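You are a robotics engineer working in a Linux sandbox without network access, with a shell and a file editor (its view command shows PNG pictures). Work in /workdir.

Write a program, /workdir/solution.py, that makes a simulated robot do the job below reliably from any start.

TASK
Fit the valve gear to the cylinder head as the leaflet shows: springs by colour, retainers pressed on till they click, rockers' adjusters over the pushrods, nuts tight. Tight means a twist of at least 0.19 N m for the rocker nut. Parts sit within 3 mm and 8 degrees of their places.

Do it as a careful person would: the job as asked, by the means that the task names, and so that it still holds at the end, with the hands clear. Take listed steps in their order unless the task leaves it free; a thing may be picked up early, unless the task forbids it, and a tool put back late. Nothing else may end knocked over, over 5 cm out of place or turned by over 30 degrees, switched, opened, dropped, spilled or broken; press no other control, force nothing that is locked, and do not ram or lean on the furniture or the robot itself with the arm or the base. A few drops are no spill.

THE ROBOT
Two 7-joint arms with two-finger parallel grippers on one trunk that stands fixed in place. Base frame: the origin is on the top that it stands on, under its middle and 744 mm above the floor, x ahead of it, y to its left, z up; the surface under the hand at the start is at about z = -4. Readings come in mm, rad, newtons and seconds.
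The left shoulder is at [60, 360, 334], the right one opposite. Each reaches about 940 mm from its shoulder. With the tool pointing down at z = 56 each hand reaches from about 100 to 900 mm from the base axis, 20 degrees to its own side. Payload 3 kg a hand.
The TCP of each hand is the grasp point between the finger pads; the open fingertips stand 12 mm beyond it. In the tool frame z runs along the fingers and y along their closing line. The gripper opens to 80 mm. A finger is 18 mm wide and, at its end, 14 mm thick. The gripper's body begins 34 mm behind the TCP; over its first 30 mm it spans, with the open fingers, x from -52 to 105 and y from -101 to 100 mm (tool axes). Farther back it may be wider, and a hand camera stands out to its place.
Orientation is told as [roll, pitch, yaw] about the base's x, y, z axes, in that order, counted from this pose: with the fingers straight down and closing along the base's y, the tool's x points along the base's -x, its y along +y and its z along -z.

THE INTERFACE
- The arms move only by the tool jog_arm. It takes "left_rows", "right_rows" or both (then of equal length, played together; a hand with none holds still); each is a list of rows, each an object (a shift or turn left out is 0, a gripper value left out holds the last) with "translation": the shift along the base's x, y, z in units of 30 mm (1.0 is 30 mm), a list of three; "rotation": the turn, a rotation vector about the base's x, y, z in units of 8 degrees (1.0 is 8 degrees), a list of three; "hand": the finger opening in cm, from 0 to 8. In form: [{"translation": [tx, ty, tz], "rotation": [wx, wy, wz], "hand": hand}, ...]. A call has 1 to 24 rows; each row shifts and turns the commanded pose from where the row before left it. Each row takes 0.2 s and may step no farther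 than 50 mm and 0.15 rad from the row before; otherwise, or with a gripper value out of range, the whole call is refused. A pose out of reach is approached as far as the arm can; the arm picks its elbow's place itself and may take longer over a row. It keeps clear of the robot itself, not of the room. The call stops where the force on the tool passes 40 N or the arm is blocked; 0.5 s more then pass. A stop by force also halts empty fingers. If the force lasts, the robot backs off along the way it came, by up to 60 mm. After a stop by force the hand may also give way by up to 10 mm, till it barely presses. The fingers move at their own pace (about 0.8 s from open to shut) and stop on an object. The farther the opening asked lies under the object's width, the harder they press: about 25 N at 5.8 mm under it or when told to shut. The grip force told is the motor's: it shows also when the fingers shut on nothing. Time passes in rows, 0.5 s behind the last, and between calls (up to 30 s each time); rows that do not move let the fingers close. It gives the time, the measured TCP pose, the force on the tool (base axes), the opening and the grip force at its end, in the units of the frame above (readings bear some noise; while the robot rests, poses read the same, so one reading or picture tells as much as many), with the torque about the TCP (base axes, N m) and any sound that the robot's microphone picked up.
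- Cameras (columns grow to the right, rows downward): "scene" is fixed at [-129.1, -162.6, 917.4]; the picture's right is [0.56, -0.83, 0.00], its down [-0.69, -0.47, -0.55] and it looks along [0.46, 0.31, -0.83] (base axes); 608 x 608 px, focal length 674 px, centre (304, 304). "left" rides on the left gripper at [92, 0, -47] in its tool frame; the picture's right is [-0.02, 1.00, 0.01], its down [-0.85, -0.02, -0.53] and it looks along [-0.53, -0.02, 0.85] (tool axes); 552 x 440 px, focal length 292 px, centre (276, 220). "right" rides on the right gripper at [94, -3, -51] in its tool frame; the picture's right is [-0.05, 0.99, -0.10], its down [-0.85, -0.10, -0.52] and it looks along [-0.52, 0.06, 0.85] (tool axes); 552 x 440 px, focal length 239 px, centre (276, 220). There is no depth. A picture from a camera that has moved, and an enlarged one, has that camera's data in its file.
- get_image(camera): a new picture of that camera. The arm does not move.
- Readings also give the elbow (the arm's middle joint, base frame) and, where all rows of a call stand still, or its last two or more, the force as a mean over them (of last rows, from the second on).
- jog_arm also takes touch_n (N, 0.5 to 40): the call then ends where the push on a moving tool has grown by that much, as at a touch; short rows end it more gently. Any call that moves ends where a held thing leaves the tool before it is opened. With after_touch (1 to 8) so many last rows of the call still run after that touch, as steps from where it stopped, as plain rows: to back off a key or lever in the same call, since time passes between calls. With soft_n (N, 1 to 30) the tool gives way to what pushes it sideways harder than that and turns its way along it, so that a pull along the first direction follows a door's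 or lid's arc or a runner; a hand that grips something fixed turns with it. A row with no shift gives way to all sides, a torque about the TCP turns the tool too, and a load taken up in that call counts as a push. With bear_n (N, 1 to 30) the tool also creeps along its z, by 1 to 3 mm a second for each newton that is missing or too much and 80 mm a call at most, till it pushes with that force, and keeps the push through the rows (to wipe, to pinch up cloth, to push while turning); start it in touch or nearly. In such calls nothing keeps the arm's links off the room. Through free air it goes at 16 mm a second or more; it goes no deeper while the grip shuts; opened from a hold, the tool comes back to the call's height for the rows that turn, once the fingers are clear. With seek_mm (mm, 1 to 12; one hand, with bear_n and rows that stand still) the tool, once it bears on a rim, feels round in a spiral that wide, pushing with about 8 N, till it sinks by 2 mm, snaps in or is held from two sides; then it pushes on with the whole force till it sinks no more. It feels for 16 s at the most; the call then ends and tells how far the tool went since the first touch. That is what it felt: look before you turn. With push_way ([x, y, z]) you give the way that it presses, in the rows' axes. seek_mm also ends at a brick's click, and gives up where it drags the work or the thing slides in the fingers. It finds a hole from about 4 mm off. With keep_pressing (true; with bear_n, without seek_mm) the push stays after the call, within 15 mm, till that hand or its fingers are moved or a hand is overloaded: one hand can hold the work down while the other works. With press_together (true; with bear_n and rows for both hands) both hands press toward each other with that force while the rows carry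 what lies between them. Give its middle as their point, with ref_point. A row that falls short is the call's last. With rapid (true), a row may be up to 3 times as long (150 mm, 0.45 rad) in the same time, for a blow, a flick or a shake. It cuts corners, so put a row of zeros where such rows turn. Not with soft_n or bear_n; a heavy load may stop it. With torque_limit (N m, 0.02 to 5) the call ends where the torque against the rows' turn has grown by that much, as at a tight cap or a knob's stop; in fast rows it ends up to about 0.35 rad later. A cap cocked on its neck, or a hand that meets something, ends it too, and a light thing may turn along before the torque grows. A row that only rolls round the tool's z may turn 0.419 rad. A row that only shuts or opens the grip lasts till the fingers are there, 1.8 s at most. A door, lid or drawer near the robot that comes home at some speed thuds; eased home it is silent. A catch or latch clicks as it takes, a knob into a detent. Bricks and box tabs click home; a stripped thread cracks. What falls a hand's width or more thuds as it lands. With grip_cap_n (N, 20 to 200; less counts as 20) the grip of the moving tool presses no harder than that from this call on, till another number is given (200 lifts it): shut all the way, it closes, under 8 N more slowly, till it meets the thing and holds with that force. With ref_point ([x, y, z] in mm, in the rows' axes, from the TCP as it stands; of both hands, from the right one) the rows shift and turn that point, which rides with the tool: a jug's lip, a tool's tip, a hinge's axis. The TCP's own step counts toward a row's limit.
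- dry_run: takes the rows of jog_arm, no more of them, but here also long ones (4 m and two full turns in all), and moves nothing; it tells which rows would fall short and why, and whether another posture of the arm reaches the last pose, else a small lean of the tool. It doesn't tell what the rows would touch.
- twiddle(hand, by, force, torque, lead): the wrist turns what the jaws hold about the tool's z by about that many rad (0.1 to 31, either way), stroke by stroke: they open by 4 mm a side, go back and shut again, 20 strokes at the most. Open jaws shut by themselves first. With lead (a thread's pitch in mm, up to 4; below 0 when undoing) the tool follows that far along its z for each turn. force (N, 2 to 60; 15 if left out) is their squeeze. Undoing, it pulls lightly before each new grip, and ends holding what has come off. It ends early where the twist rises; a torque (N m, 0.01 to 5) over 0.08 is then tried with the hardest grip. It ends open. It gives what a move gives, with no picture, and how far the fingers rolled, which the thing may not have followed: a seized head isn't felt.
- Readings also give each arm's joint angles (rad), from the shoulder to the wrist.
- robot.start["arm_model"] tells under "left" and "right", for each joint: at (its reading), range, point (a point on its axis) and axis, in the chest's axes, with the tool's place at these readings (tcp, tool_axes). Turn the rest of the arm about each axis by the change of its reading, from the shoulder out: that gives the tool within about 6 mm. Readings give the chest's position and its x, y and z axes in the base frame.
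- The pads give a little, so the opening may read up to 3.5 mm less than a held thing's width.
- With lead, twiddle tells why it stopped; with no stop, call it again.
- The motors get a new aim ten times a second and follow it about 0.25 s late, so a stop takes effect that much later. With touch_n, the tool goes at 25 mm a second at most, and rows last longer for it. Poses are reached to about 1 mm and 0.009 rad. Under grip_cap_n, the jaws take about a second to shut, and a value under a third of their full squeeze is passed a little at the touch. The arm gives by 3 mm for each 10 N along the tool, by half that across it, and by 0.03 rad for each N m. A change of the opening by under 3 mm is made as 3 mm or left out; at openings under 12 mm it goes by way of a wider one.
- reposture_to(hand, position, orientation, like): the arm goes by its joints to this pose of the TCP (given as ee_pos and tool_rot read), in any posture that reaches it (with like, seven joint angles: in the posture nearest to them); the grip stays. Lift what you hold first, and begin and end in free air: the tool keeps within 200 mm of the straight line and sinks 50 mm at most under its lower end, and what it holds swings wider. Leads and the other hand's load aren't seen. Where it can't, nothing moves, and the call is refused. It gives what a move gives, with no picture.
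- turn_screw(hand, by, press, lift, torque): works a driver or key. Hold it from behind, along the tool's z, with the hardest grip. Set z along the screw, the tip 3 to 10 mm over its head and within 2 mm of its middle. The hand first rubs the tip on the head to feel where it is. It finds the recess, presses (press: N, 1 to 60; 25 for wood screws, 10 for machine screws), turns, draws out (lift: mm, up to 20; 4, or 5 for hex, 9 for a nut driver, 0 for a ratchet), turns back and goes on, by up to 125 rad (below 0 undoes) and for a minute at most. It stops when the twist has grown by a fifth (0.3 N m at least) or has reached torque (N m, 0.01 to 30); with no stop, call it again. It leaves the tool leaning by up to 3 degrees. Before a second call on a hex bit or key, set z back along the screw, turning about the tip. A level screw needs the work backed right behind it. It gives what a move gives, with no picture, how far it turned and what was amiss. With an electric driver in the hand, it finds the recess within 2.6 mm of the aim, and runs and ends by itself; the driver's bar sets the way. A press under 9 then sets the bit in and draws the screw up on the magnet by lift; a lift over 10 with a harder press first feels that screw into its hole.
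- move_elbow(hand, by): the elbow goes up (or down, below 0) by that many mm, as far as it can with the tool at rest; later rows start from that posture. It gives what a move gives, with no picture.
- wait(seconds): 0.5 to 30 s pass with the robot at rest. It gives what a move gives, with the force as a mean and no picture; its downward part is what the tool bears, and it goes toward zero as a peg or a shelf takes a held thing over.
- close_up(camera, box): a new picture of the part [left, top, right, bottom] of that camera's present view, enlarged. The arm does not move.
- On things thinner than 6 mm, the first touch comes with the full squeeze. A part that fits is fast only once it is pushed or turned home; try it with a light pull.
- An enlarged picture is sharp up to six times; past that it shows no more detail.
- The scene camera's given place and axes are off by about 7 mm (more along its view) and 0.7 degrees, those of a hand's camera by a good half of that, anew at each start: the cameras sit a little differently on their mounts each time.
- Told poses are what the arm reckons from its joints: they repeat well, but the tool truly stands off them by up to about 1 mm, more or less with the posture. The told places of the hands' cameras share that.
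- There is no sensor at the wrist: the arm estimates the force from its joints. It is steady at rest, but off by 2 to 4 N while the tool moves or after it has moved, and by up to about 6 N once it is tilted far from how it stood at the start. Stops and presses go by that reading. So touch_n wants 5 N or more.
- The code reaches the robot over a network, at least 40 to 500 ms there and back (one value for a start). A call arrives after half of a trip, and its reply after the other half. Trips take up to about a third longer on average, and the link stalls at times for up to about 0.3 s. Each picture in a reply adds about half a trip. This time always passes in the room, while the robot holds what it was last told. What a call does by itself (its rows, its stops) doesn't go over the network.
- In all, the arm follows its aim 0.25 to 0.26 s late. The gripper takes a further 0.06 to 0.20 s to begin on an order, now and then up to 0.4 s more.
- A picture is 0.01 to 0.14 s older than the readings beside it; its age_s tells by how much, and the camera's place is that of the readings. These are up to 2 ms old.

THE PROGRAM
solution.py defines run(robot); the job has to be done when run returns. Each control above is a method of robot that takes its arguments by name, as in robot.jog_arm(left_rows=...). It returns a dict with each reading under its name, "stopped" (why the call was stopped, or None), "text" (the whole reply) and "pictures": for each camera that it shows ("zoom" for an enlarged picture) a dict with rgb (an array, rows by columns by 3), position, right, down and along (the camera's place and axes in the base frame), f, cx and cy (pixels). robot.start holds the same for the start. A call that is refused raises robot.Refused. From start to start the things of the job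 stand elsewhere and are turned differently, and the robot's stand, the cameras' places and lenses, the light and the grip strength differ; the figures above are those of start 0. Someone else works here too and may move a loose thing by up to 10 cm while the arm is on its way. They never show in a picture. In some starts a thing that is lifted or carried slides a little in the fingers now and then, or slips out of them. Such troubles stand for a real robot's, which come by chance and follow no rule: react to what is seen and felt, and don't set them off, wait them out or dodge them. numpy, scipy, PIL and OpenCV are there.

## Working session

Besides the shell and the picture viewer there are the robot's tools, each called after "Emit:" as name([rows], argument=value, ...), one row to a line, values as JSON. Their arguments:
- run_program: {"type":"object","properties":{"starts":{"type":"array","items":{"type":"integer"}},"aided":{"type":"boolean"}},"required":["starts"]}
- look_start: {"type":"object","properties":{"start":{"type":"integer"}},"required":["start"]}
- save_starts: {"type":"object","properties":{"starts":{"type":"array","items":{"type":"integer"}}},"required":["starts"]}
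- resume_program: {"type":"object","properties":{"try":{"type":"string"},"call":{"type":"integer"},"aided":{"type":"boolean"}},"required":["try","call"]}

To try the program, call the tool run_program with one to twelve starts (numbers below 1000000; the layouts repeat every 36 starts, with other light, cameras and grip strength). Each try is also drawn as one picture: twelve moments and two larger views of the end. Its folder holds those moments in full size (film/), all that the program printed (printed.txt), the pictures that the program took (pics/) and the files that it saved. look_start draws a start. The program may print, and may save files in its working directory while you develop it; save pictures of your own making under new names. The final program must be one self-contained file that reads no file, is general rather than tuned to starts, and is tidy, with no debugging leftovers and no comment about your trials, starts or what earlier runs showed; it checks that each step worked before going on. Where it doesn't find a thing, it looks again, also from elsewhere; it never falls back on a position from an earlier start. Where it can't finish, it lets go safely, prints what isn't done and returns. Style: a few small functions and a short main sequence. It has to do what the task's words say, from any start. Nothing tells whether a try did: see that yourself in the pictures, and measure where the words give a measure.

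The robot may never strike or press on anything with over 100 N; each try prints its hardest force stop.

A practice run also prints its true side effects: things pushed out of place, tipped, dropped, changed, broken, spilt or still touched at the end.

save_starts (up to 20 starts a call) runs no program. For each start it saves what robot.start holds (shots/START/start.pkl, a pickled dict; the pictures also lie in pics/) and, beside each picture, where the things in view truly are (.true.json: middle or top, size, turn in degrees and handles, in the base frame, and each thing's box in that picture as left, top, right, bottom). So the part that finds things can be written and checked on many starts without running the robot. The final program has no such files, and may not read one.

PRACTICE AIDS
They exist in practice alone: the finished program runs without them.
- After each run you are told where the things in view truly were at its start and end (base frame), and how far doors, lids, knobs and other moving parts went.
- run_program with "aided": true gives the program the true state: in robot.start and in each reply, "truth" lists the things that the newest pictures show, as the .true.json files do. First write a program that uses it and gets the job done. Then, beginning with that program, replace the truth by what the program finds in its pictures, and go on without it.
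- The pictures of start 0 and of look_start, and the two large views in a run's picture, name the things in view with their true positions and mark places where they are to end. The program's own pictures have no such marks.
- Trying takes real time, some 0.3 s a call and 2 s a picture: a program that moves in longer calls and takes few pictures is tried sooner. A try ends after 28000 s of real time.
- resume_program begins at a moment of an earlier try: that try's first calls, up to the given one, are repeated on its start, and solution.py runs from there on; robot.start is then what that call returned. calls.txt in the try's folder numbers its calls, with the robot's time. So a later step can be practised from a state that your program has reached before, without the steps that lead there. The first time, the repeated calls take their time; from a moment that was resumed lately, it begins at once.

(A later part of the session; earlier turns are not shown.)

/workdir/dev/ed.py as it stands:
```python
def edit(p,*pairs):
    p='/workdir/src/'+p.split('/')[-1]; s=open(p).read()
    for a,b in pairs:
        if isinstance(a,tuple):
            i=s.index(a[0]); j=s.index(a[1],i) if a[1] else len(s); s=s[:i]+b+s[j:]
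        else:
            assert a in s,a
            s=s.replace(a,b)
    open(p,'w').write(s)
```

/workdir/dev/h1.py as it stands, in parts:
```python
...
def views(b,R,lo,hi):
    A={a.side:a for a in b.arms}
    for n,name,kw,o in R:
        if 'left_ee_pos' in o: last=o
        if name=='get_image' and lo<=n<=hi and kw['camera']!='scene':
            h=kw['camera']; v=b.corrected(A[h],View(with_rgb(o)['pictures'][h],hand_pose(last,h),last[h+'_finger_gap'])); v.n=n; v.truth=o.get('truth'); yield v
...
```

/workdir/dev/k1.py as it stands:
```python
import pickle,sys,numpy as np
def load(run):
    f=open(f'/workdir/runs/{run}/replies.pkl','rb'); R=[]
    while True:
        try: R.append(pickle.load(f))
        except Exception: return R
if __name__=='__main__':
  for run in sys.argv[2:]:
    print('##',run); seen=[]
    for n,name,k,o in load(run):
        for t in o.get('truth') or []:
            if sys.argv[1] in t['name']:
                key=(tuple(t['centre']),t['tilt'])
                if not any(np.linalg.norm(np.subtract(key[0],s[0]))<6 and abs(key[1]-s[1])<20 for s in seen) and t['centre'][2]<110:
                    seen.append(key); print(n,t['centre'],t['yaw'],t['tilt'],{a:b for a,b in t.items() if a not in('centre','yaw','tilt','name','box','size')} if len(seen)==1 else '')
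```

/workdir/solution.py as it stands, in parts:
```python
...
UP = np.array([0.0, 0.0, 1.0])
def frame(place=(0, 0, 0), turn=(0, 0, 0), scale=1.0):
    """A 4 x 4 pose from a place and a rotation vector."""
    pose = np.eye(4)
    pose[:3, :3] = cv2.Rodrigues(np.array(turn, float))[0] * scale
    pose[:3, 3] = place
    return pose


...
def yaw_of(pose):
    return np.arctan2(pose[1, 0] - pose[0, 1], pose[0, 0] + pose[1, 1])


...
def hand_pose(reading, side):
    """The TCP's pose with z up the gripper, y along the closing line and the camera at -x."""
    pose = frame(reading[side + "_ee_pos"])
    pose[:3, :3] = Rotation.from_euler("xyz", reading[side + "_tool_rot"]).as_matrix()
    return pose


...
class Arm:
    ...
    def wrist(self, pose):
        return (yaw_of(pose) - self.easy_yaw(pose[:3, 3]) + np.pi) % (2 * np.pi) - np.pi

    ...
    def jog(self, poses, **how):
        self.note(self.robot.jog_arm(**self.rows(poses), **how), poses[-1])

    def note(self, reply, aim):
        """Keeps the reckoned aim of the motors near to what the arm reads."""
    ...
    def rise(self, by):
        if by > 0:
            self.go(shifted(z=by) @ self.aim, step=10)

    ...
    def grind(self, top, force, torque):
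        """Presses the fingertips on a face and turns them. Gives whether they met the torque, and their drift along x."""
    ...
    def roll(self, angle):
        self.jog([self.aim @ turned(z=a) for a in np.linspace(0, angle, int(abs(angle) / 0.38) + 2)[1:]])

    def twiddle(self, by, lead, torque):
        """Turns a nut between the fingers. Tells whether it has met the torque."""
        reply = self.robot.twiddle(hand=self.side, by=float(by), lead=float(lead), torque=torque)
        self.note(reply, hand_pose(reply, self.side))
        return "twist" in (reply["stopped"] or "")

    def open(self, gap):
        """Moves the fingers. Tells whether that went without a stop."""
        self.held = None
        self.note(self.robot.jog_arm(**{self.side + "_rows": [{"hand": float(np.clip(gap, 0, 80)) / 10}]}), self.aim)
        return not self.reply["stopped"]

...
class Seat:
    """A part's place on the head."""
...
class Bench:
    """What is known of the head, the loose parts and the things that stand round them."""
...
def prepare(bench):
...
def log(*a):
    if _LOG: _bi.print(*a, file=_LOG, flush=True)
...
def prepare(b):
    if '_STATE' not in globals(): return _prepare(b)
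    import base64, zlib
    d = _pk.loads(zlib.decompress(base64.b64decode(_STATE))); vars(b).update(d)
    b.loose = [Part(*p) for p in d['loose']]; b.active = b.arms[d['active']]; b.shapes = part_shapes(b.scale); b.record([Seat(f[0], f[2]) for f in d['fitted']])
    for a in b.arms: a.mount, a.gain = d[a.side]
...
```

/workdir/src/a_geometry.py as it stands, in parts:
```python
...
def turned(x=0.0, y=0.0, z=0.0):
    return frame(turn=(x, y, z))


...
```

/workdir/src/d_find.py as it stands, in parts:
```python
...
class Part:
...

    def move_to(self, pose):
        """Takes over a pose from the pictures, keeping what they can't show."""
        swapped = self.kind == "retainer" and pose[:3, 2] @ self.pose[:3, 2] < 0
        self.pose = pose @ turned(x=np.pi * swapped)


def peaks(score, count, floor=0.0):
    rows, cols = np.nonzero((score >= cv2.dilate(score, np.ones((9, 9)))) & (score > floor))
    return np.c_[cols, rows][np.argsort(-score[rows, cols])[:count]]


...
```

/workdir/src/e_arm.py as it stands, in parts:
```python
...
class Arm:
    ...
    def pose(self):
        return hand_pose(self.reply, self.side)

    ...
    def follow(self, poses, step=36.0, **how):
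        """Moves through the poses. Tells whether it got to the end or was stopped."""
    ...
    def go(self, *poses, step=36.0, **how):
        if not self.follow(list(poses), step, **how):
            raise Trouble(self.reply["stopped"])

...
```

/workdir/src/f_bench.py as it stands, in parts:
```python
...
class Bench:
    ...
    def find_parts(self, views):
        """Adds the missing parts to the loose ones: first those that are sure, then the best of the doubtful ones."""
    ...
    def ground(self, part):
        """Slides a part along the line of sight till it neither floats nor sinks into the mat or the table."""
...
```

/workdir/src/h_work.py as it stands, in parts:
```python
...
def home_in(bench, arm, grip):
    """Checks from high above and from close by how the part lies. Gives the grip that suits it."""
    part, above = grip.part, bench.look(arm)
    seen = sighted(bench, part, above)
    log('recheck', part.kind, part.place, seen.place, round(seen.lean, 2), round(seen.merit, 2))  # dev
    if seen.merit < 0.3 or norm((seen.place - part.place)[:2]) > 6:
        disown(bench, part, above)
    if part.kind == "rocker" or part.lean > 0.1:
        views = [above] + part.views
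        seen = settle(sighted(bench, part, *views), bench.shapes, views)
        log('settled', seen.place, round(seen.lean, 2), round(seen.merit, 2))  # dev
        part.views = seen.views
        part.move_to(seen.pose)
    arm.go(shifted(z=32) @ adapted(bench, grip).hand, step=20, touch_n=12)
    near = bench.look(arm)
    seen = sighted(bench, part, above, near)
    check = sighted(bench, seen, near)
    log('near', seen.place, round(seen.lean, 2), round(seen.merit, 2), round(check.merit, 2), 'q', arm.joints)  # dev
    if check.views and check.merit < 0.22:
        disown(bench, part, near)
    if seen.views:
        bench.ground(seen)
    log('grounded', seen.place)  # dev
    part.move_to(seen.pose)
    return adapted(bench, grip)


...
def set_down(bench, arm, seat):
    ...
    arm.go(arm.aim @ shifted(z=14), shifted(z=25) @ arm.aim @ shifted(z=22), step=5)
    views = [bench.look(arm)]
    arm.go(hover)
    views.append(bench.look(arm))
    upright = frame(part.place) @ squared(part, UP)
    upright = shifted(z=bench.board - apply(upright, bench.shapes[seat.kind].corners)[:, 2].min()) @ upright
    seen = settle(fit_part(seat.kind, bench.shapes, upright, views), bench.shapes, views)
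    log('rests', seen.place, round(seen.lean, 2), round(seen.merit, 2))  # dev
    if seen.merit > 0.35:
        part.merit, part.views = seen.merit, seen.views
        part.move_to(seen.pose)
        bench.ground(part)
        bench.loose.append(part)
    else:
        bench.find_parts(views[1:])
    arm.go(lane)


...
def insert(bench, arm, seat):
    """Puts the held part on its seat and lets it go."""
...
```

```bash
cd /workdir; cat > dev/k4.py <<'E'
import sys,numpy as np
sys.path.insert(0,'/workdir/dev')
from k1 import load
np.set_printoptions(precision=2,suppress=True,linewidth=200)
for run in sys.argv[1:]:
    R=load(run); rows=[]
    for i,(n,name,k,o) in enumerate(R):
        if 'torque_limit' in k:
            h='left' if 'left_rows' in k else 'right'; a=R[i+1][3]; b=R[i-1][3]; c=R[i-2][3]
            yaw=o[h+'_tool_rot'][2]; M=np.array([[np.cos(yaw),np.sin(yaw),0],[-np.sin(yaw),np.cos(yaw),0],[0,0,1]])
            F=M@(np.subtract(o[h+'_wrist_force'],a[h+'_wrist_force'])); T=M@(np.subtract(o[h+'_torque'],a[h+'_torque']))
            d=M@np.subtract(o[h+'_ee_pos'],b[h+'_ee_pos'])
            rows.append([n,*F,*T,d[0],bool(o['stopped']),o[h+'_finger_gap'],o[h+'_grasp_force']])
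    rows=np.array(rows); print(run,len(rows),'n Fx Fy Fz Tx Ty Tz drift stopped gap grasp')
    for m,t in ((abs(rows[:,7])<0.8,'bal'),(abs(rows[:,7])>1.5,'unb'),(rows[:,8]>0,'stop')):
        if m.any(): print(t,m.sum(),rows[m].mean(0),'sd Tz',rows[m,6].std().round(2))
    print('max grasp',max(max(o.get('left_grasp_force',0),o.get('right_grasp_force',0)) for n,name,k,o in R))
E
python3 dev/k4.py 039_start52 039_start60 039_start66; awk '/===== retainer 1/,0' runs/039_start53/log.txt | grep -a "PICK\|SET DOWN\|rests\|PRINT\|INSERT\|^held\|snap\|^top\|settled\|force stop\|40 N" | cut -c1-150 | head -90
```

```text
039_start52 48 n Fx Fy Fz Tx Ty Tz drift stopped gap grasp
bal 31 [373.61   1.23   1.62  23.52   0.    -0.01   0.09   0.14   0.    16.54   0.25] sd Tz 0.09
unb 6 [376.    -2.31   0.26  23.3    0.17   0.02   0.09  -0.93   0.    16.58   0.22] sd Tz 0.05
stop 1 [556.     0.75  -0.49   1.7   -0.01   0.11   0.24   1.2    1.    16.1    0.1 ] sd Tz 0.0
max grasp 39.6
039_start60 14 n Fx Fy Fz Tx Ty Tz drift stopped gap grasp
bal 10 [292.7   -4.07  -0.81  12.65   0.02   0.05   0.18   0.1    0.5   17.69   0.07] sd Tz 0.17
unb 2 [316.    -2.74  -3.67  23.35   0.08   0.15   0.24   1.99   0.    17.6    0.05] sd Tz 0.01
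stop 6 [278.83  -0.26   0.33   1.62  -0.05  -0.04   0.11   0.43   1.    17.95   0.08] sd Tz 0.12
max grasp 24.5
039_start66 11 n Fx Fy Fz Tx Ty Tz drift stopped gap grasp
bal 10 [290.5    1.33   1.08  13.76   0.08   0.03   0.05  -0.15   0.5   16.25   0.39] sd Tz 0.09
unb 1 [338.     2.85   1.47   5.9   -0.18  -0.07   0.06  -2.24   1.    16.2    0.1 ] sd Tz 0.0
stop 6 [290.5    1.19   0.36   3.42  -0.02   0.01   0.03  -0.16   1.    16.15   0.13] sd Tz 0.07
max grasp 25.7
PICK retainer 1 right [146.92 199.46   4.25] lean 0.0 hand z [ 0.07 -0.13  0.99] gap 36 held [ -0.68   0.   -10.49] 0.15
held [-0.9  -0.03 -9.98] [0.14 0.   0.99] [0.82 0.82]
INSERT retainer 1 right [ 267.37 -107.78  104.84]
held [ -0.94   0.1  -10.29] [0.14 0.   0.99] [0.77 0.77]
held [-1.83 -0.01 -9.58] [0.14 0.   0.99] [0.76 0.76]
held [-2.92  0.01 -8.47] [0.13 0.   0.99] [0.67 0.67]
top [0.46 0.5  0.28]
  #192 jog r t=388.7 {'touch_n': 27} [269.1, -107.4, 111.0] [-0.002, 0.002, 0.033] F[0.4, -0.2, 2.4] Tz0.08 g13.2/0.0 stops so far: 1, the hardest at 
  #193 jog r t=391.5 {'touch_n': 32} [269.5, -106.8, 110.7] [-0.002, 0.002, 0.033] F[-0.5, 0.8, 5.3] Tz0.0 g13.2/0.2 stops so far: 1, the hardest at 4
  #194 jog r t=392.6  [268.9, -106.9, 118.6] [-0.002, 0.0, 0.033] F[-0.2, 0.3, 0.0] Tz-0.21 g13.2/0.0 stops so far: 1, the hardest at 40 N
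  #195 jog r t=393.8  [268.9, -106.9, 118.5] [-0.002, 0.0, 0.033] F[-0.2, 0.3, 0.1] Tz-0.22 g34.2/0.1 stops so far: 1, the hardest at 40 N
  #196 jog r t=395.3 {'touch_n': 7} [267.9, -109.4, 108.8] [-0.002, 0.0, 0.033] F[-0.7, 1.4, 3.4] Tz0.17 g34.2/0.2 stops so far: 1, the hardest at 40 
  #197 jog r t=396.9 {'touch_n': 6} [268.1, -109.2, 104.0] [-0.002, 0.0, 0.033] F[-0.9, 0.0, 3.9] Tz0.06 g34.2/0.1 stops so far: 1, the hardest at 40 
  #198 jog r t=398.2  [268.3, -108.5, 104.4] [0.0, 0.0, 0.033] F[-0.5, 2.1, 4.1] Tz0.01 g23.1/37.9 stops so far: 1, the hardest at 40 N
  #199 jog r t=399.7  [268.3, -109.2, 136.2] [-0.002, 0.0, 0.035] F[-0.3, -0.2, 0.8] Tz0.03 g23.1/37.7 stops so far: 1, the hardest at 40 N
  #200 jog r t=400.9  [268.8, -109.1, 204.6] [-0.002, 0.0, 0.033] F[-0.3, -0.1, 0.3] Tz-0.09 g23.1/38.2 stops so far: 1, the hardest at 40 N
held [ -0.45   0.1  -10.38] [ 0.02 -0.   -1.  ] [0.82 0.82]
PRINT Trying again, as retainer 1 did not come fast.
SET DOWN retainer 1 [ 417.91 -533.95   22.92] 2.36
  #202 jog r t=413.1  [379.7, -528.5, 204.1] [0.0, 0.0, 1.044] F[0.2, 1.7, 1.1] Tz0.01 g23.1/38.2 stops so far: 1, the hardest at 40 N
  #203 rep r t=414.7 {'position': [379.88, -527.7694077540905, 204.1896417164828], 'like': [0.4343996232382528, -0.886978601355041, -0.966, 2.74242673
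  #204 rep r t=416.2 {'position': [379.88, -527.7694077540905, 204.1896417164828], 'like': [0.12879924647650565, -0.7089572027100821, -0.644, 2.767853
  #205 rep r t=417.8 {'position': [379.88, -527.7694077540905, 204.1896417164828], 'like': [-0.17680113028524147, -0.5309358040651231, -0.322000000000
  #206 rep r t=419.6 {'position': [379.88, -527.7694077540905, 204.1896417164828], 'like': [-0.4824015070469887, -0.35291440542016417, 0.0, 2.81870693
  #208 jog r t=422.0  [421.7, -527.3, 204.4] [0.002, 0.799, 1.048] F[-2.6, -0.3, 2.5] Tz0.23 g23.1/37.4 stops so far: 1, the hardest at 40 N
held [-1.17 -0.04 -9.82] [ 0.01 -0.   -1.  ] [0.72 0.72]
  #210 jog r t=429.7 {'touch_n': 12} [422.0, -526.5, 44.6] [0.002, 0.799, 1.048] F[-1.1, 0.7, 2.0] Tz0.32 g23.1/38.0 stops so far: 1, the hardest at 4
  #211 jog r t=432.6 {'touch_n': 5} [421.4, -526.9, 29.9] [0.002, 0.799, 1.048] F[0.0, -1.0, 1.2] Tz0.14 g23.1/37.8 stops so far: 1, the hardest at 40
  #212 jog r t=433.8  [421.4, -526.9, 29.8] [0.002, 0.799, 1.048] F[0.0, -1.0, 1.3] Tz0.14 g33.2/0.0 stops so far: 1, the hardest at 40 N
  #213 jog r t=436.6  [429.8, -513.6, 70.3] [0.002, 0.799, 1.048] F[0.2, 0.2, 0.7] Tz-0.03 g33.2/0.0 stops so far: 1, the hardest at 40 N
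  #215 jog r t=438.7  [421.8, -527.3, 204.5] [0.003, 0.796, 1.049] F[-1.6, 0.8, 0.1] Tz0.07 g33.2/0.1 stops so far: 1, the hardest at 40 N
rests [ 419.32 -532.75   12.5 ] 1.5 0.33
  #217 jog r t=442.7  [380.5, -527.7, 203.6] [-0.003, -0.002, 1.049] F[-1.2, -0.1, 1.9] Tz0.16 g33.2/0.0 stops so far: 1, the hardest at 40 N
PICK retainer 1 right [ 413.99 -538.78   16.81] lean 0.0 hand z [0. 0. 1.] gap 36 held [-0.    0.   -9.55] 0.0
  #219 jog r t=446.7  [379.6, -527.6, 203.6] [-0.002, 0.002, 1.047] F[-1.4, -0.6, 1.6] Tz0.01 g36.1/0.0 stops so far: 1, the hardest at 40 N
  #220 jog r t=448.8  [380.5, -539.4, 204.4] [-0.002, 0.0, 0.295] F[-0.4, 0.9, 0.5] Tz-0.08 g36.1/0.0 stops so far: 1, the hardest at 40 N
  #222 jog r t=450.0  [414.1, -539.0, 204.6] [0.0, 0.002, 0.3] F[-1.8, -0.2, 1.8] Tz0.08 g36.1/0.1 stops so far: 1, the hardest at 40 N
  #224 jog r t=457.2 {'touch_n': 12} [413.9, -538.5, 58.1] [-0.002, 0.002, 0.309] F[1.6, 1.6, 1.9] Tz0.1 g36.1/0.1 stops so far: 1, the hardest at 40 
  #226 jog r t=458.9  [414.0, -538.6, 49.2] [-0.002, 0.0, 0.309] F[0.0, -0.8, 1.4] Tz0.04 g36.1/0.1 stops so far: 1, the hardest at 40 N
  #227 jog r t=461.2 {'touch_n': 7} [413.7, -538.4, 30.1] [0.003, -0.002, 0.302] F[-0.3, 0.9, 4.2] Tz0.06 g36.1/0.0 stops so far: 1, the hardest at 40
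  #228 jog r t=462.8 {'touch_n': 6} [413.6, -538.6, 24.8] [0.003, -0.002, 0.302] F[-0.1, 0.5, 4.1] Tz0.01 g36.1/0.0 stops so far: 1, the hardest at 40
  #229 jog r t=464.2  [413.7, -538.6, 24.8] [0.003, -0.002, 0.302] F[-0.2, 0.6, 4.2] Tz0.0 g23.5/37.3 stops so far: 1, the hardest at 40 N
  #230 jog r t=465.9  [413.9, -538.4, 57.6] [0.003, -0.002, 0.302] F[-0.4, 0.9, -1.5] Tz-0.03 g23.5/38.1 stops so far: 1, the hardest at 40 N
  #231 jog r t=467.9  [380.1, -539.0, 204.0] [0.005, -0.003, 0.302] F[0.4, -0.4, 1.7] Tz-0.06 g23.5/38.0 stops so far: 1, the hardest at 40 N
held [ 0.27  0.16 -9.21] [-0.01  0.    1.  ] [0.75 0.75]
INSERT retainer 1 right [ 268.11 -108.51  103.52]
  #233 jog r t=471.8  [268.1, -108.9, 203.4] [-0.005, 0.002, 0.293] F[-0.6, -1.5, 1.2] Tz0.06 g23.5/38.4 stops so far: 1, the hardest at 40 N
  #234 rep r t=473.3 {'position': [268.10529319377855, -108.66834679117429, 203.90964171648284], 'like': [0.40584719007229897, -0.5810758569769129, 0.
  #235 rep r t=474.7 {'position': [268.10529319377855, -108.66834679117429, 203.90964171648284], 'like': [0.6426943801445979, -0.5281517139538258, 0.2
  #236 rep r t=476.1 {'position': [268.10529319377855, -108.66834679117429, 203.90964171648284], 'like': [0.8795415702168968, -0.4752275709307386, 0.0
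  #238 jog r t=477.5  [268.0, -108.5, 204.0] [0.002, 0.007, 0.295] F[-0.4, 0.0, 0.5] Tz0.03 g23.5/38.4 stops so far: 1, the hardest at 40 N
held [ 0.1   0.23 -9.29] [-0.01  0.    1.  ] [0.83 0.83]
  #240 jog r t=482.1 {'touch_n': 12} [268.5, -108.4, 124.2] [0.002, 0.007, 0.295] F[0.6, 0.0, 1.4] Tz0.0 g23.5/37.9 stops so far: 1, the hardest at 40
held [-0.79  0.08 -9.04] [-0.  0.  1.] [0.69 0.69]
  #242 jog r t=483.8  [269.3, -108.4, 118.0] [0.002, 0.007, 0.293] F[-0.6, 1.0, 0.9] Tz0.12 g23.5/37.8 stops so far: 1, the hardest at 40 N
  #243 jog r t=486.6 {'touch_n': 6} [268.5, -108.6, 107.8] [0.002, 0.007, 0.293] F[-0.6, -0.3, 2.2] Tz0.08 g23.5/38.0 stops so far: 1, the hardest at 
  #244 jog r t=487.8 {'touch_n': 6} [268.5, -108.6, 107.4] [0.002, 0.007, 0.295] F[-0.9, 0.5, 1.7] Tz0.04 g23.5/37.9 stops so far: 1, the hardest at 4
  #245 jog r t=495.1 {'bear_n': 9, 'seek_mm': 3} [268.6, -108.5, 102.7] [0.001, 0.009, 0.298] F[-1.0, 0.1, 2.7] Tz0.2 g23.5/37.9 the right tool went s
  #246 jog r t=496.1  [268.6, -108.7, 104.6] [0.003, 0.009, 0.298] F[0.3, 0.9, 0.7] Tz-0.06 g23.5/38.4 stops so far: 1, the hardest at 40 N
  #247 jog r t=497.8 {'touch_n': 6} [268.9, -108.5, 102.6] [0.003, 0.007, 0.298] F[0.1, 0.7, 1.5] Tz-0.02 g23.5/37.7 stops so far: 1, the hardest at 4
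held [-0.79  0.19 -8.19] [-0.02  0.    1.  ] [0.76 0.76]
  #249 jog r t=499.5  [268.8, -108.5, 102.6] [0.003, 0.007, 0.298] F[0.1, 0.6, 1.0] Tz-0.02 g31.5/0.1 stops so far: 1, the hardest at 40 N
  #250 jog r t=500.9  [268.5, -108.6, 124.8] [0.003, 0.007, 0.298] F[-0.2, 0.0, 1.4] Tz-0.03 g31.5/0.1 stops so far: 1, the hardest at 40 N
  #251 jog r t=502.5  [268.4, -108.3, 162.4] [0.003, 0.007, 0.298] F[-0.8, -0.5, 0.5] Tz-0.25 g31.5/0.0 stops so far: 1, the hardest at 40 N
  #252 jog r t=503.5  [268.4, -108.1, 162.2] [-0.003, 0.002, 0.298] F[-1.2, -0.2, 0.4] Tz-0.09 g31.5/0.0 stops so far: 1, the hardest at 40 N
  #254 jog r t=505.1  [268.4, -108.1, 162.2] [-0.002, 0.002, 0.298] F[-1.1, -0.3, 0.6] Tz-0.08 g13.4/0.0 stops so far: 1, the hardest at 40 N
  #255 jog r t=506.1  [268.2, -108.5, 131.2] [0.002, 0.0, 0.291] F[-1.0, -0.7, 4.3] Tz0.03 g13.4/0.1 stops so far: 1, the hardest at 40 N
  #256 jog r t=510.4 {'touch_n': 6} [268.4, -108.4, 111.3] [0.002, 0.0, 0.291] F[0.2, 0.5, 1.0] Tz0.14 g13.4/0.1 stops so far: 2, the hardest at 40 N 
top [-0.03 -0.07  1.  ]
  #257 jog r t=514.0 {'touch_n': 27} [268.4, -108.3, 111.6] [0.002, 0.0, 0.291] F[-1.4, 1.7, 1.0] Tz-0.06 g13.4/0.2 stops so far: 2, the hardest at 40
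  #258 jog r t=517.3 {'touch_n': 32} [268.6, -108.1, 110.8] [0.002, 0.0, 0.291] F[-2.4, -0.2, 9.8] Tz-0.04 g13.4/0.0 stops so far: 2, the hardest at 4
  #259 jog r t=518.3  [268.3, -108.5, 118.3] [0.002, 0.0, 0.291] F[-1.4, 1.5, 0.6] Tz-0.07 g13.4/0.0 stops so far: 2, the hardest at 40 N
  #260 jog r t=519.6  [268.3, -108.4, 118.2] [0.002, 0.0, 0.291] F[-1.4, 1.5, 0.5] Tz-0.07 g34.4/0.0 stops so far: 2, the hardest at 40 N
  #261 jog r t=521.2 {'touch_n': 7} [268.2, -108.4, 108.7] [0.002, 0.0, 0.291] F[-0.4, 0.1, 2.7] Tz0.09 g34.4/0.1 stops so far: 2, the hardest at 40 N
  #262 jog r t=522.8 {'touch_n': 6} [268.3, -108.4, 103.1] [0.002, 0.0, 0.291] F[0.8, 1.6, 2.5] Tz0.07 g34.4/0.1 stops so far: 2, the hardest at 40 N
  #263 jog r t=523.9  [268.3, -108.4, 103.1] [0.002, 0.0, 0.291] F[0.7, 1.7, 2.7] Tz0.08 g23.5/38.1 stops so far: 2, the hardest at 40 N
  #264 jog r t=525.5  [268.1, -108.6, 135.4] [0.002, 0.0, 0.291] F[0.1, 1.1, 0.4] Tz-0.12 g23.5/38.1 stops so far: 2, the hardest at 40 N
  #265 jog r t=526.9  [267.4, -109.0, 204.2] [-0.001, 0.002, 0.292] F[0.1, 1.1, 0.1] Tz-0.07 g23.5/37.9 stops so far: 2, the hardest at 40 N
held [ 0.11  0.08 -8.86] [ 0.01 -0.   -1.  ] [0.81 0.81]
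PRINT Trying again, as retainer 1 did not come fast.
SET DOWN retainer 1 [ 441.92 -384.     22.36] 2.45
  #267 jog r t=537.8  [380.4, -379.4, 204.1] [0.0, -0.005, 1.574] F[-0.8, 1.1, 2.8] Tz-0.04 g23.5/38.1 stops so far: 2, the hardest at 40 N
  #268 rep r t=539.3 {'position': [380.15999999999997, -378.7873639299647, 203.93694036249306], 'like': [0.23005204203438612, -0.5489236988104859, -0.
  #269 rep r t=540.8 {'position': [380.15999999999997, -378.7873639299647, 203.93694036249306], 'like': [-0.057895915931227775, -0.49784739762097174, 
  #271 jog r t=543.1  [442.2, -378.7, 204.2] [0.003, 0.7, 1.57] F[-0.3, 0.5, 2.1] Tz0.13 g23.5/38.2 stops so far: 2, the hardest at 40 N
held [-0.18  0.18 -8.95] [ 0.01 -0.   -1.  ] [0.78 0.78]
  #273 jog r t=551.0 {'touch_n': 12} [442.2, -378.3, 44.1] [0.002, 0.698, 1.571] F[-1.7, 1.2, 2.7] Tz0.34 g23.5/37.6 stops so far: 2, the hardest at 4
  #274 jog r t=553.7 {'touch_n': 5} [441.7, -378.2, 29.5] [0.003, 0.698, 1.571] F[-2.4, -1.1, 3.9] Tz0.22 g23.5/38.3 stops so far: 2, the hardest at 4
  #275 jog r t=554.9  [441.8, -378.2, 29.5] [0.003, 0.698, 1.571] F[-2.3, -1.2, 4.2] Tz0.23 g33.6/0.1 stops so far: 2, the hardest at 40 N
  #276 jog r t=557.6  [442.1, -364.7, 71.6] [0.003, 0.698, 1.571] F[1.0, -1.1, -0.1] Tz-0.09 g33.6/0.0 stops so far: 2, the hardest at 40 N
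```

```bash
cd /workdir; awk '/#265 jog/,0' runs/039_start53/log.txt | grep -a "^PICK\|^SET DOWN\|^rests\|^PRINT\|^INSERT\|^held\|snap\|^top\|^settled\|^near\|TRUE" | cut -c1-130 | uniq | head -70
```

```text
     TRUE ([268.0, -109.0, 195.0], -77.0, 180)
held [ 0.11  0.08 -8.86] [ 0.01 -0.   -1.  ] [0.81 0.81]
PRINT Trying again, as retainer 1 did not come fast.
SET DOWN retainer 1 [ 441.92 -384.     22.36] 2.45
     TRUE ([442.0, -384.0, 197.0], -3.0, 140)
held [-0.18  0.18 -8.95] [ 0.01 -0.   -1.  ] [0.78 0.78]
     TRUE ([442.0, -389.0, 16.0], -5.0, 180)
rests [ 441.02 -390.7    21.13] 0.0 0.58
PICK retainer 1 right [ 441.28 -390.3    16.39] lean 3.14 hand z [0.28 0.74 0.61] gap 36 held [  6.36   0.   -10.94] 2.23
     TRUE ([442.0, -389.0, 16.0], -5.0, 180)
settled [ 440.98 -390.56   21.22] 0.0 0.56
     TRUE ([442.0, -389.0, 16.0], -5.0, 180)
near [ 440.73 -390.29   21.29] 0.02 0.62 0.6 q [-0.26  0.46  0.47  2.37 -0.98  1.27 -0.22]
     TRUE ([383.0, -379.0, 193.0], -10.0, 128)
held [ 4.48 -0.02 -9.81] [ 0.79 -0.   -0.61] [0.72 0.72]
SET DOWN retainer 1 [ 466.02 -336.01   24.31] 1.83
     TRUE ([468.0, -334.0, 197.0], -26.0, 106)
held [ 4.8   0.16 -9.8 ] [ 0.8  -0.   -0.61] [0.59 0.59]
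     TRUE ([465.0, -337.0, 23.0], -30.0, 90)
rests [ 465.49 -336.69   23.39] 1.54 0.66
PICK retainer 1 right [ 465.49 -336.69   23.39] lean 1.6 hand z [0.33 0.28 0.9 ] gap 37 held [-3.24  0.   -7.45] 1.15
     TRUE ([465.0, -337.0, 23.0], -30.0, 90)
settled [ 465.21 -337.01   23.56] 1.54 0.58
     TRUE ([465.0, -337.0, 23.0], -30.0, 90)
near [ 464.92 -337.51   22.7 ] 1.56 0.66 0.68 q [-0.25  0.36  0.37  2.4  -0.5   0.86 -0.18]
     TRUE ([378.0, -336.0, 197.0], -39.0, 66)
held [-2.32 -0.   -4.48] [0.99 0.   0.12] [0.24 0.24]
SET DOWN retainer 1 [ 490.   -408.     22.63] 0.74
     TRUE ([490.0, -409.0, 196.0], -59.0, 46)
held [ -2.39   0.   -10.24] [ 0.88 -0.    0.47] [0.18 0.23]
     TRUE ([487.0, -415.0, 16.0], -62.0, 0)
rests [ 487.38 -414.75   15.19] 0.0 0.65
PICK retainer 1 right [ 487.38 -414.75   15.19] lean 0.0 hand z [0. 0. 1.] gap 36 held [ 0.    0.   -9.55] 0.0
     TRUE ([487.0, -415.0, 16.0], -62.0, 0)
near [ 486.33 -415.42   15.5 ] 0.0 0.64 0.74 q [-0.25  0.28  0.1   2.61 -0.1   0.26 -0.7 ]
     TRUE ([380.0, -416.0, 193.0], -63.0, 0)
held [-0.47 -0.03 -9.53] [-0.01  0.    1.  ] [0.81 0.81]
INSERT retainer 1 right [ 268.96 -108.14  103.41]
     TRUE ([269.0, -108.0, 194.0], -83.0, 1)
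held [-0.13  0.11 -9.85] [-0.01  0.    1.  ] [0.81 0.81]
     TRUE ([269.0, -108.0, 115.0], -83.0, 1)
held [-0.45  0.1  -9.45] [-0.01  0.    1.  ] [0.74 0.74]
     TRUE ([269.0, -108.0, 96.0], -86.0, 3)
held [-1.41  0.11 -9.79] [0.04 0.   1.  ] [0.75 0.75]
     TRUE ([268.0, -108.0, 96.0], -85.0, 0)
top [0.25 0.58 1.99]
  #367 jog r t=722.5 {'touch_n': 27} [268.2, -107.4, 111.4] [-0.004, 0.001, 0.295] F[-0.3, 0.0, 3.4] Tz-0.07 g13.0/0.1 heard: snap
```

```bash
cd /workdir/dev; python3 - <<'E'
from ed import edit
edit('d_find.py',(('    def move_to(','def peaks('),'''    def follow(self, earlier):
        """Takes over from an earlier sighting what the pictures can't show."""
        if self.kind == earlier.kind == "retainer":
            self.pose = self.pose @ turned(x=np.pi * (self.pose[:3, 2] @ earlier.pose[:3, 2] < 0))
            self.sided = earlier.sided
        return self


'''))
edit('h_work.py',
('''        part.views = seen.views
        part.move_to(seen.pose)
''','''        part.pose, part.views = seen.follow(part).pose, seen.views
'''),
('''    part.move_to(seen.pose)
    return adapted''','''    part.pose = seen.follow(part).pose
    return adapted'''),
(('    if seen.merit > 0.35:\n        part.merit','    arm.go(lane)'),'''    known = len(bench.loose)
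    if seen.merit > 0.35:
        bench.ground(seen)
        bench.loose.append(seen)
    else:
        bench.find_parts(views[1:])
    for found in bench.loose[known:]:
        found.follow(part)
'''))
E
cd ..; python3 dev/mk.py; awk '/===== nut 1/,0' runs/039_start52/log.txt | grep -a "twi" | head -12 | cut -c1-250; grep -a "===== nut 1" runs/039_start52/log.txt
```

```text
LINT name nut_yaw
LINT global run_down nut_yaw
LINT global tighten nut_yaw
  #184 twi r t=358.4 {'by': 4.2, 'lead': 1.1227121762197627, 'torque': 0.105} [307.4, 162.4, 127.3] [-0.021, 0.014, -0.449] F[0.2, -0.2, -1.0] Tz-0.01 g35.6/0.1 fingers rolled: 4.206 strokes: 2
  #187 twi r t=373.3 {'by': 4.2, 'lead': 1.1227121762197627, 'torque': 0.105} [308.7, 161.1, 124.2] [0.002, 0.0, -0.461] F[-0.3, -1.4, 1.7] Tz0.05 g35.6/0.1 fingers rolled: 4.206 strokes: 2
  #190 twi r t=388.2 {'by': 4.2, 'lead': 1.1227121762197627, 'torque': 0.105} [307.8, 161.6, 123.6] [0.004, 0.002, -0.459] F[0.9, -1.2, 0.9] Tz0.05 g35.6/0.1 fingers rolled: 4.206 strokes: 2
  #193 twi r t=402.2 {'by': 4.2, 'lead': 1.1227121762197627, 'torque': 0.105} [308.0, 161.3, 123.3] [0.003, 0.003, -0.454] F[0.6, -1.0, -0.6] Tz0.05 g35.6/0.0 fingers rolled: 4.206 strokes: 2
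  #196 twi r t=417.2 {'by': 4.2, 'lead': 1.1227121762197627, 'torque': 0.105} [308.4, 161.3, 123.4] [-0.004, 0.0, -0.459] F[-0.2, -1.4, -0.8] Tz0.09 g36.4/0.0 fingers rolled: 4.206 strokes: 2
  #199 twi r t=431.6 {'by': 4.2, 'lead': 1.1227121762197627, 'torque': 0.105} [308.0, 161.8, 124.0] [0.002, 0.0, -0.464] F[-0.2, -0.9, 0.0] Tz0.01 g35.4/0.1 fingers rolled: 4.206 strokes: 2
  #202 twi r t=445.9 {'by': 4.2, 'lead': 1.1227121762197627, 'torque': 0.105} [308.4, 161.6, 123.8] [0.004, 0.002, -0.46] F[0.6, -1.0, -0.8] Tz0.01 g35.4/0.1 fingers rolled: 4.206 strokes: 2
  #205 twi r t=464.6 {'by': 4.2, 'lead': 1.1227121762197627, 'torque': 0.105} [308.8, 161.2, 123.4] [0.0, 0.002, 2.876] F[0.5, -0.1, 1.4] Tz-0.02 g35.4/0.3 fingers rolled: 1.553 strokes: 3 stopped: the twist at the wrist rose to the torque asked for
  #209 twi r t=473.2 {'by': 0.6, 'lead': 0.1, 'torque': 0.336} [307.6, 161.7, 124.2] [0.0, -0.002, -3.142] F[0.4, -1.2, -0.9] Tz0.01 g35.9/0.2 fingers rolled: 0.593 strokes: 1
twist d-3.5t0
twist d-1.0t10
twist d-1.4t14
===== nut 1 call 152 t 284.7
```

```bash
cd /workdir; grep -a "^ *20[4-6]\b" runs/039_start52/calls.txt | cut -c1-150; python3 dev/mk.py 039_start52 nut1 >/dev/null; cat >> solution.py <<'E'
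def _real_run(robot):
    b = Bench(robot); prepare(b); arm = b.active = b.arms[1]; seat = Seat('nut', 0); seat.yaw = -3.06
    P = np.array([308.5, 161.4, 123.4]); start = frame(P, -3.06 * UP)
    def yaw(tag):
        o = robot.close_up(camera='right', box=[100, 200, 450, 439])
        log('EXP', tag, *[(t['name'][-3:], t['yaw']) for t in o.get('truth') or [] if t['name'] in ('rocker nut', 'cylinder head') and (t['name'] != 'rocker nut' or norm(np.subtract(t['centre'], P)[:2]) < 9)])
    def home():
        arm.roll(arm.wrist(start) - arm.wrist(arm.aim)); arm.go(start, step=5)
    def tw(**k):
        home(); r = robot.twiddle(hand='right', lead=0.05 * np.sign(k['by']), **k); arm.note(r, hand_pose(r, 'right'))
        yaw(f"{k} {r['stopped']} {r.get('fingers rolled')}")
    yaw('start')
    tw(by=-0.9, force=60, torque=1.0)
    for f in (2, 4, 8, 15): tw(by=1.2 if f < 5 else 0.6, force=f, torque=0.08)
    for t in (0.1, 0.13, 0.16, 0.19, 0.22, 0.26): tw(by=0.6, torque=t)
    for t in (0.12, 0.16, 0.2, 0.25, 0.5):
        home(); arm.open(0); a = arm.aim
        arm.jog([a @ turned(z=-0.04 * n) for n in range(1, 11)], torque_limit=t); s = arm.reply['stopped']; y = yaw_of(inv(a) @ arm.pose)
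        arm.open(35); yaw(f'side {t} {bool(s)} {y:.2f}')
    arm.rise(20)
    for gap, force, t in ((16, 25, 0.12), (16, 25, 0.15), (16, 25, 0.18), (16, 25, 0.21), (20, 25, 0.18), (20, 25, 0.21), (13, 25, 0.18), (13, 25, 0.21), (16, 33, 0.21), (16, 33, 0.25), (16, 36, 0.3), (16, 36, 0.3)):
        if abs(arm.gap - gap) > 2: arm.open(gap)
        r = arm.grind(frame((308.6, 161.3, 131.7), -3.06 * UP) @ turned(x=0.022), force, t); yaw(f'top {gap} {force} {t} {r}')
    arm.open(35)
    tw(by=-0.9, force=60, torque=1.0)
    for f in (2, 4): tw(by=1.2, force=f, torque=0.08)
E
```

```text
204 449.6 s jog_arm
205 464.6 s twiddle
206 464.6 s close_up
```

Emit:
resume_program(try="039_start52", call=205, aided=true)

```text
start 52: the program ran to its end; ended at 782 s after 153 calls; force stops 0; side effects: the hand isn't clear of head rocker3; picture: runs/040_start52/film.png
truly, at the start (base frame, mm): cylinder head middle [315.0, 89.0, 60.0], turned -85.0 degrees; red valve spring middle [373.0, 292.0, 21.0], turned 163.0 degrees; pushrod middle [423.0, 301.0, 42.0], turned -29.0 degrees; rocker arm middle [196.0, -263.0, 4.0], turned 3.0 degrees; blue valve spring middle [338.0, 338.0, 21.0], turned 63.0 degrees; pushrod middle [430.0, 348.0, 42.0], turned 83.0 degrees; rocker arm middle [427.0, -75.0, 16.0], turned -44.0 degrees; blue valve spring middle [371.0, 374.0, 21.0], turned 23.0 degrees; pushrod middle [438.0, 394.0, 42.0], turned 178.0 degrees; rocker arm middle [503.0, -204.0, 3.0], turned 66.0 degrees; red valve spring middle [317.0, 419.0, 21.0], turned 11.0 degrees; pushrod middle [445.0, 440.0, 42.0], turned 166.0 degrees; rocker arm middle [338.0, -270.0, 16.0], turned 51.0 degrees; rocker nut middle [271.0, -72.0, 14.0], turned -96.0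 degrees; spring retainer middle [269.0, 373.0, 9.0], turned 45.0 degrees; rocker nut middle [224.0, -108.0, 14.0], turned -121.0 degrees
truly, at the end (base frame, mm): cylinder head middle [316.0, 90.0, 60.0], turned -86.0 degrees; red valve spring middle [373.0, 292.0, 21.0], turned 163.0 degrees; rocker arm middle [196.0, -263.0, 4.0], turned 3.0 degrees; blue valve spring middle [339.0, 338.0, 21.0], turned 63.0 degrees; pushrod middle [430.0, 348.0, 42.0], turned 83.0 degrees; rocker arm middle [314.0, 114.0, 97.0], turned -86.0 degrees; blue valve spring middle [371.0, 374.0, 21.0], turned 23.0 degrees; pushrod middle [438.0, 394.0, 42.0], turned 178.0 degrees; red valve spring middle [317.0, 419.0, 21.0], turned 11.0 degrees; pushrod middle [445.0, 440.0, 42.0], turned 166.0 degrees; rocker arm middle [310.0, 163.0, 96.0], turned -86.0 degrees; spring retainer middle [138.0, 456.0, -2.0], turned 35.0 degrees; rocker nut middle [309.0, 163.0, 111.0], turned 66.0 degrees; spring retainer middle [269.0, 373.0, 9.0], turned 45.0 degrees; rocker nut middle [190.0, -109.0, 2.0], turned -49.0 degrees; spring retainer middle [228.0, 345.0, 9.0], turned 59.0 degrees
```

```bash
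cd /workdir; grep -a "^EXP" runs/040_start52/log.txt | cut -c1-170; grep -a "torque_limit" runs/040_start52/log.txt | cut -c1-150
```

```text
EXP start ('ead', -85.0) ('nut', 60.0)
EXP {'by': -0.9, 'force': 60, 'torque': 1.0} None -0.908 ('ead', -85.0) ('nut', 103.0)
EXP {'by': 1.2, 'force': 2, 'torque': 0.08} the twist at the wrist rose to the torque asked for 0.559 ('ead', -85.0) ('nut', 68.0)
EXP {'by': 1.2, 'force': 4, 'torque': 0.08} the twist at the wrist rose to the torque asked for 0.035 ('ead', -85.0) ('nut', 69.0)
EXP {'by': 0.6, 'force': 8, 'torque': 0.08} the twist at the wrist rose to the torque asked for 0.035 ('ead', -85.0) ('nut', 69.0)
EXP {'by': 0.6, 'force': 15, 'torque': 0.08} the twist at the wrist rose to the torque asked for 0.035 ('ead', -85.0) ('nut', 68.0)
EXP {'by': 0.6, 'torque': 0.1} the twist at the wrist rose to the torque asked for 0.035 ('ead', -85.0) ('nut', 65.0)
EXP {'by': 0.6, 'torque': 0.13} the twist at the wrist rose to the torque asked for 0.262 ('ead', -85.0) ('nut', 63.0)
EXP {'by': 0.6, 'torque': 0.16} the twist at the wrist rose to the torque asked for 0.332 ('ead', -85.0) ('nut', 59.0)
EXP {'by': 0.6, 'torque': 0.19} None 0.593 ('ead', -85.0) ('nut', 59.0)
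EXP {'by': 0.6, 'torque': 0.22} None 0.593 ('ead', -85.0) ('nut', 59.0)
EXP {'by': 0.6, 'torque': 0.26} None 0.593 ('ead', -85.0) ('nut', 59.0)
EXP side 0.12 True -0.01 ('ead', -85.0) ('nut', 57.0)
EXP side 0.16 True -0.00 ('ead', -85.0) ('nut', 55.0)
EXP side 0.2 True -0.01 ('ead', -85.0) ('nut', 53.0)
EXP side 0.25 True -0.00 ('ead', -85.0) ('nut', 52.0)
EXP side 0.5 False -0.40 ('ead', -85.0) ('nut', 52.0)
EXP top 16 25 0.12 (False, np.float64(0.9316508509763253)) ('ead', -85.0) ('nut', 52.0)
EXP top 16 25 0.15 (True, np.float64(0.658484545238025)) ('ead', -85.0) ('nut', 52.0)
EXP top 16 25 0.18 (False, np.float64(0.7634632906817842)) ('ead', -85.0) ('nut', 52.0)
EXP top 16 25 0.21 (False, np.float64(0.48956464719776704)) ('ead', -86.0) ('nut', 51.0)
EXP top 20 25 0.18 (False, np.float64(-1.323897147016396)) ('ead', -86.0) ('nut', 51.0)
EXP top 20 25 0.21 (True, np.float64(0.3603813049435871)) ('ead', -86.0) ('nut', 51.0)
EXP top 13 25 0.18 (False, np.float64(1.3521330018210733)) ('ead', -86.0) ('nut', 51.0)
EXP top 13 25 0.21 (False, np.float64(1.929884742294064)) ('ead', -86.0) ('nut', 51.0)
EXP top 16 33 0.21 (False, np.float64(1.4809494977894815)) ('ead', -86.0) ('nut', 51.0)
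EXP top 16 33 0.25 (False, np.float64(0.3946477312654224)) ('ead', -86.0) ('nut', 51.0)
EXP top 16 36 0.3 (False, np.float64(0.7921576546017945)) ('ead', -86.0) ('nut', 51.0)
EXP top 16 36 0.3 (False, np.float64(0.4455866037685041)) ('ead', -86.0) ('nut', 51.0)
EXP {'by': -0.9, 'force': 60, 'torque': 1.0} None -0.908 ('ead', -86.0) ('nut', 99.0)
EXP {'by': 1.2, 'force': 2, 'torque': 0.08} the twist at the wrist rose to the torque asked for 0.541 ('ead', -86.0) ('nut', 68.0)
EXP {'by': 1.2, 'force': 4, 'torque': 0.08} the twist at the wrist rose to the torque asked for 0.279 ('ead', -86.0) ('nut', 66.0)
  #49 jog r t=603.7 {'torque_limit': 0.12} [309.1, 161.9, 123.8] [0.0, 0.002, -3.063] F[0.3, 1.4, -0.1] Tz-0.03 g22.1/38.9 stopped in row 2 (right han
  #55 jog r t=608.5 {'torque_limit': 0.16} [308.3, 161.5, 123.9] [0.0, 0.002, -3.058] F[0.8, 1.0, 0.7] Tz0.05 g22.1/38.4 stopped in row 2 (right hand)
  #61 jog r t=613.5 {'torque_limit': 0.2} [308.5, 161.6, 123.8] [0.0, 0.004, -3.066] F[-0.7, -0.4, 0.4] Tz0.0 g22.1/39.0 stopped in row 2 (right hand)
  #67 jog r t=618.4 {'torque_limit': 0.25} [308.3, 161.7, 123.7] [0.0, 0.004, -3.06] F[2.7, -1.2, 0.3] Tz-0.04 g22.1/38.7 stopped in row 2 (right hand
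  #73 jog r t=625.3 {'torque_limit': 0.5} [308.1, 161.5, 123.6] [0.0, -0.004, 2.826] F[0.3, -3.0, 2.2] Tz-0.02 g22.1/39.6
  #80 jog r t=637.2 {'torque_limit': 0.12} [307.9, 164.1, 131.2] [0.012, 0.007, 2.831] F[-4.2, -0.8, 21.2] Tz0.0 g16.1/1.1
  #85 jog r t=646.5 {'torque_limit': 0.15} [307.7, 164.0, 131.7] [0.011, 0.007, 3.011] F[-1.4, -1.2, 0.5] Tz0.01 g15.9/0.0 stopped in row 9 (right han
  #90 jog r t=654.6 {'torque_limit': 0.18} [308.1, 164.0, 131.2] [0.007, 0.007, 2.831] F[-2.4, 0.3, 19.3] Tz0.07 g16.1/1.3
  #95 jog r t=663.5 {'torque_limit': 0.21} [308.4, 164.7, 131.1] [0.016, 0.005, 2.832] F[-4.5, -2.5, 22.6] Tz0.02 g15.6/0.1
  #101 jog r t=674.9 {'torque_limit': 0.18} [310.2, 163.4, 131.1] [0.016, 0.007, 2.824] F[-0.1, -0.3, 21.8] Tz0.05 g20.0/0.1
  #106 jog r t=683.8 {'torque_limit': 0.21} [308.6, 164.1, 131.3] [0.023, 0.007, 3.034] F[-1.1, -0.5, 2.5] Tz0.01 g20.0/0.5 stopped in row 9 (right ha
  #112 jog r t=693.2 {'torque_limit': 0.18} [307.0, 163.7, 131.5] [0.007, 0.005, 2.827] F[-6.5, -0.3, 23.5] Tz-0.02 g12.7/0.0
  #117 jog r t=703.4 {'torque_limit': 0.21} [307.0, 164.0, 131.2] [0.007, 0.006, 2.827] F[-3.1, -3.3, 22.2] Tz0.09 g12.5/0.0
  #123 jog r t=713.7 {'torque_limit': 0.21} [306.7, 164.1, 131.1] [0.011, 0.002, 2.833] F[-4.8, 0.7, 20.7] Tz0.12 g15.9/0.1
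  #128 jog r t=722.7 {'torque_limit': 0.25} [308.1, 164.7, 131.2] [0.01, 0.002, 2.829] F[-3.5, -0.5, 22.7] Tz0.16 g16.1/0.1
  #133 jog r t=732.0 {'torque_limit': 0.3} [308.1, 164.7, 131.3] [0.011, 0.007, 2.829] F[-2.9, -1.9, 23.8] Tz0.09 g16.1/0.3
  #138 jog r t=740.9 {'torque_limit': 0.3} [308.4, 164.8, 131.3] [0.011, 0.009, 2.829] F[-2.5, -0.3, 22.2] Tz0.06 g16.1/0.9
```

```bash
cd /workdir; cat > dev/k5.py <<'E'
import sys,numpy as np
sys.path.insert(0,'/workdir/dev')
from k1 import load
for run in sys.argv[1:]:
    R=load(run); out=[]
    for i,(n,name,k,o) in enumerate(R):
        if 'torque_limit' in k:
            h='left' if 'left_rows' in k else 'right'; b=R[i-1][3]
            yaw=b[h+'_tool_rot'][2]-0.2; M=np.array([[np.cos(yaw),np.sin(yaw),0],[-np.sin(yaw),np.cos(yaw),0],[0,0,1]])
            d=M@np.subtract(o[h+'_ee_pos'],b[h+'_ee_pos'])
            out.append(f"{'S'*bool(o['stopped'])}({d[0]:.1f},{d[1]:.1f})")
    print(run,' '.join(out[:50]))
E
python3 dev/k5.py 039_start52 039_start60 039_start66 037_start37
```

```text
039_start52 (-3.5,-0.1) (-0.8,-1.3) (-1.2,-1.3) (-0.5,-1.2) (-0.6,-1.6) (0.3,-2.2) (-0.1,-1.7) (0.4,-2.5) (0.3,-2.6) (0.1,-1.7) (0.6,-2.3) (-0.6,-2.0) (-2.5,-0.3) (-1.9,-1.0) (-0.6,-1.6) (-1.4,-0.8) (0.3,-2.2) (0.3,-2.0) (-0.2,-1.3) (0.1,-1.7) (0.1,-2.4) (-0.0,-1.8) (-0.2,-1.9) (0.1,-2.2) (-2.4,-0.4) (-1.0,-0.7) (-0.7,-1.4) (-0.6,-0.9) (-0.7,-1.1) (0.1,-1.8) (-0.2,-1.8) (0.3,-2.3) (-1.0,-2.0) (0.2,-2.3) (0.6,-2.0) (0.6,-2.2) (-1.2,-2.3) (0.7,-2.7) (0.4,-1.9) (0.2,-2.0) (-0.1,-2.3) (1.8,-2.4) (-0.7,-2.1) (0.5,-2.0) (1.6,-2.5) (-0.6,-1.7) (0.1,-2.4) S(1.2,-1.9)
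039_start60 (-0.6,-1.5) S(0.8,-0.6) S(1.1,-0.6) S(0.2,-0.4) (-0.9,-1.4) (1.3,-2.1) (0.4,-1.5) (-0.8,-1.9) S(0.8,-1.1) (2.0,-1.8) S(0.4,-0.7) (-0.0,-0.3) (0.8,-1.2) S(-0.2,-1.0)
039_start66 S(-0.6,-1.1) (-1.1,-2.2) S(0.6,-0.9) (-1.1,-1.7) S(0.4,-1.0) S(-2.5,-1.0) (-0.4,-1.6) (-1.0,-1.3) (-0.7,-0.9) S(0.4,-0.1) S(0.6,-0.3)
037_start37 (-0.7,-1.6) (-2.6,-1.0) S(-0.2,-1.6) (-2.1,-0.7) (-2.9,-0.2) (-2.6,0.5) S(-0.1,-0.2) S(-1.4,-0.7) S(0.1,0.0) S(0.0,-0.1) S(0.1,-0.2) S(-0.0,-0.1) S(-0.0,-0.2) S(0.1,-0.1) S(0.1,-0.1) S(0.0,-0.2) (0.1,-0.8) S(0.3,-0.4)
```

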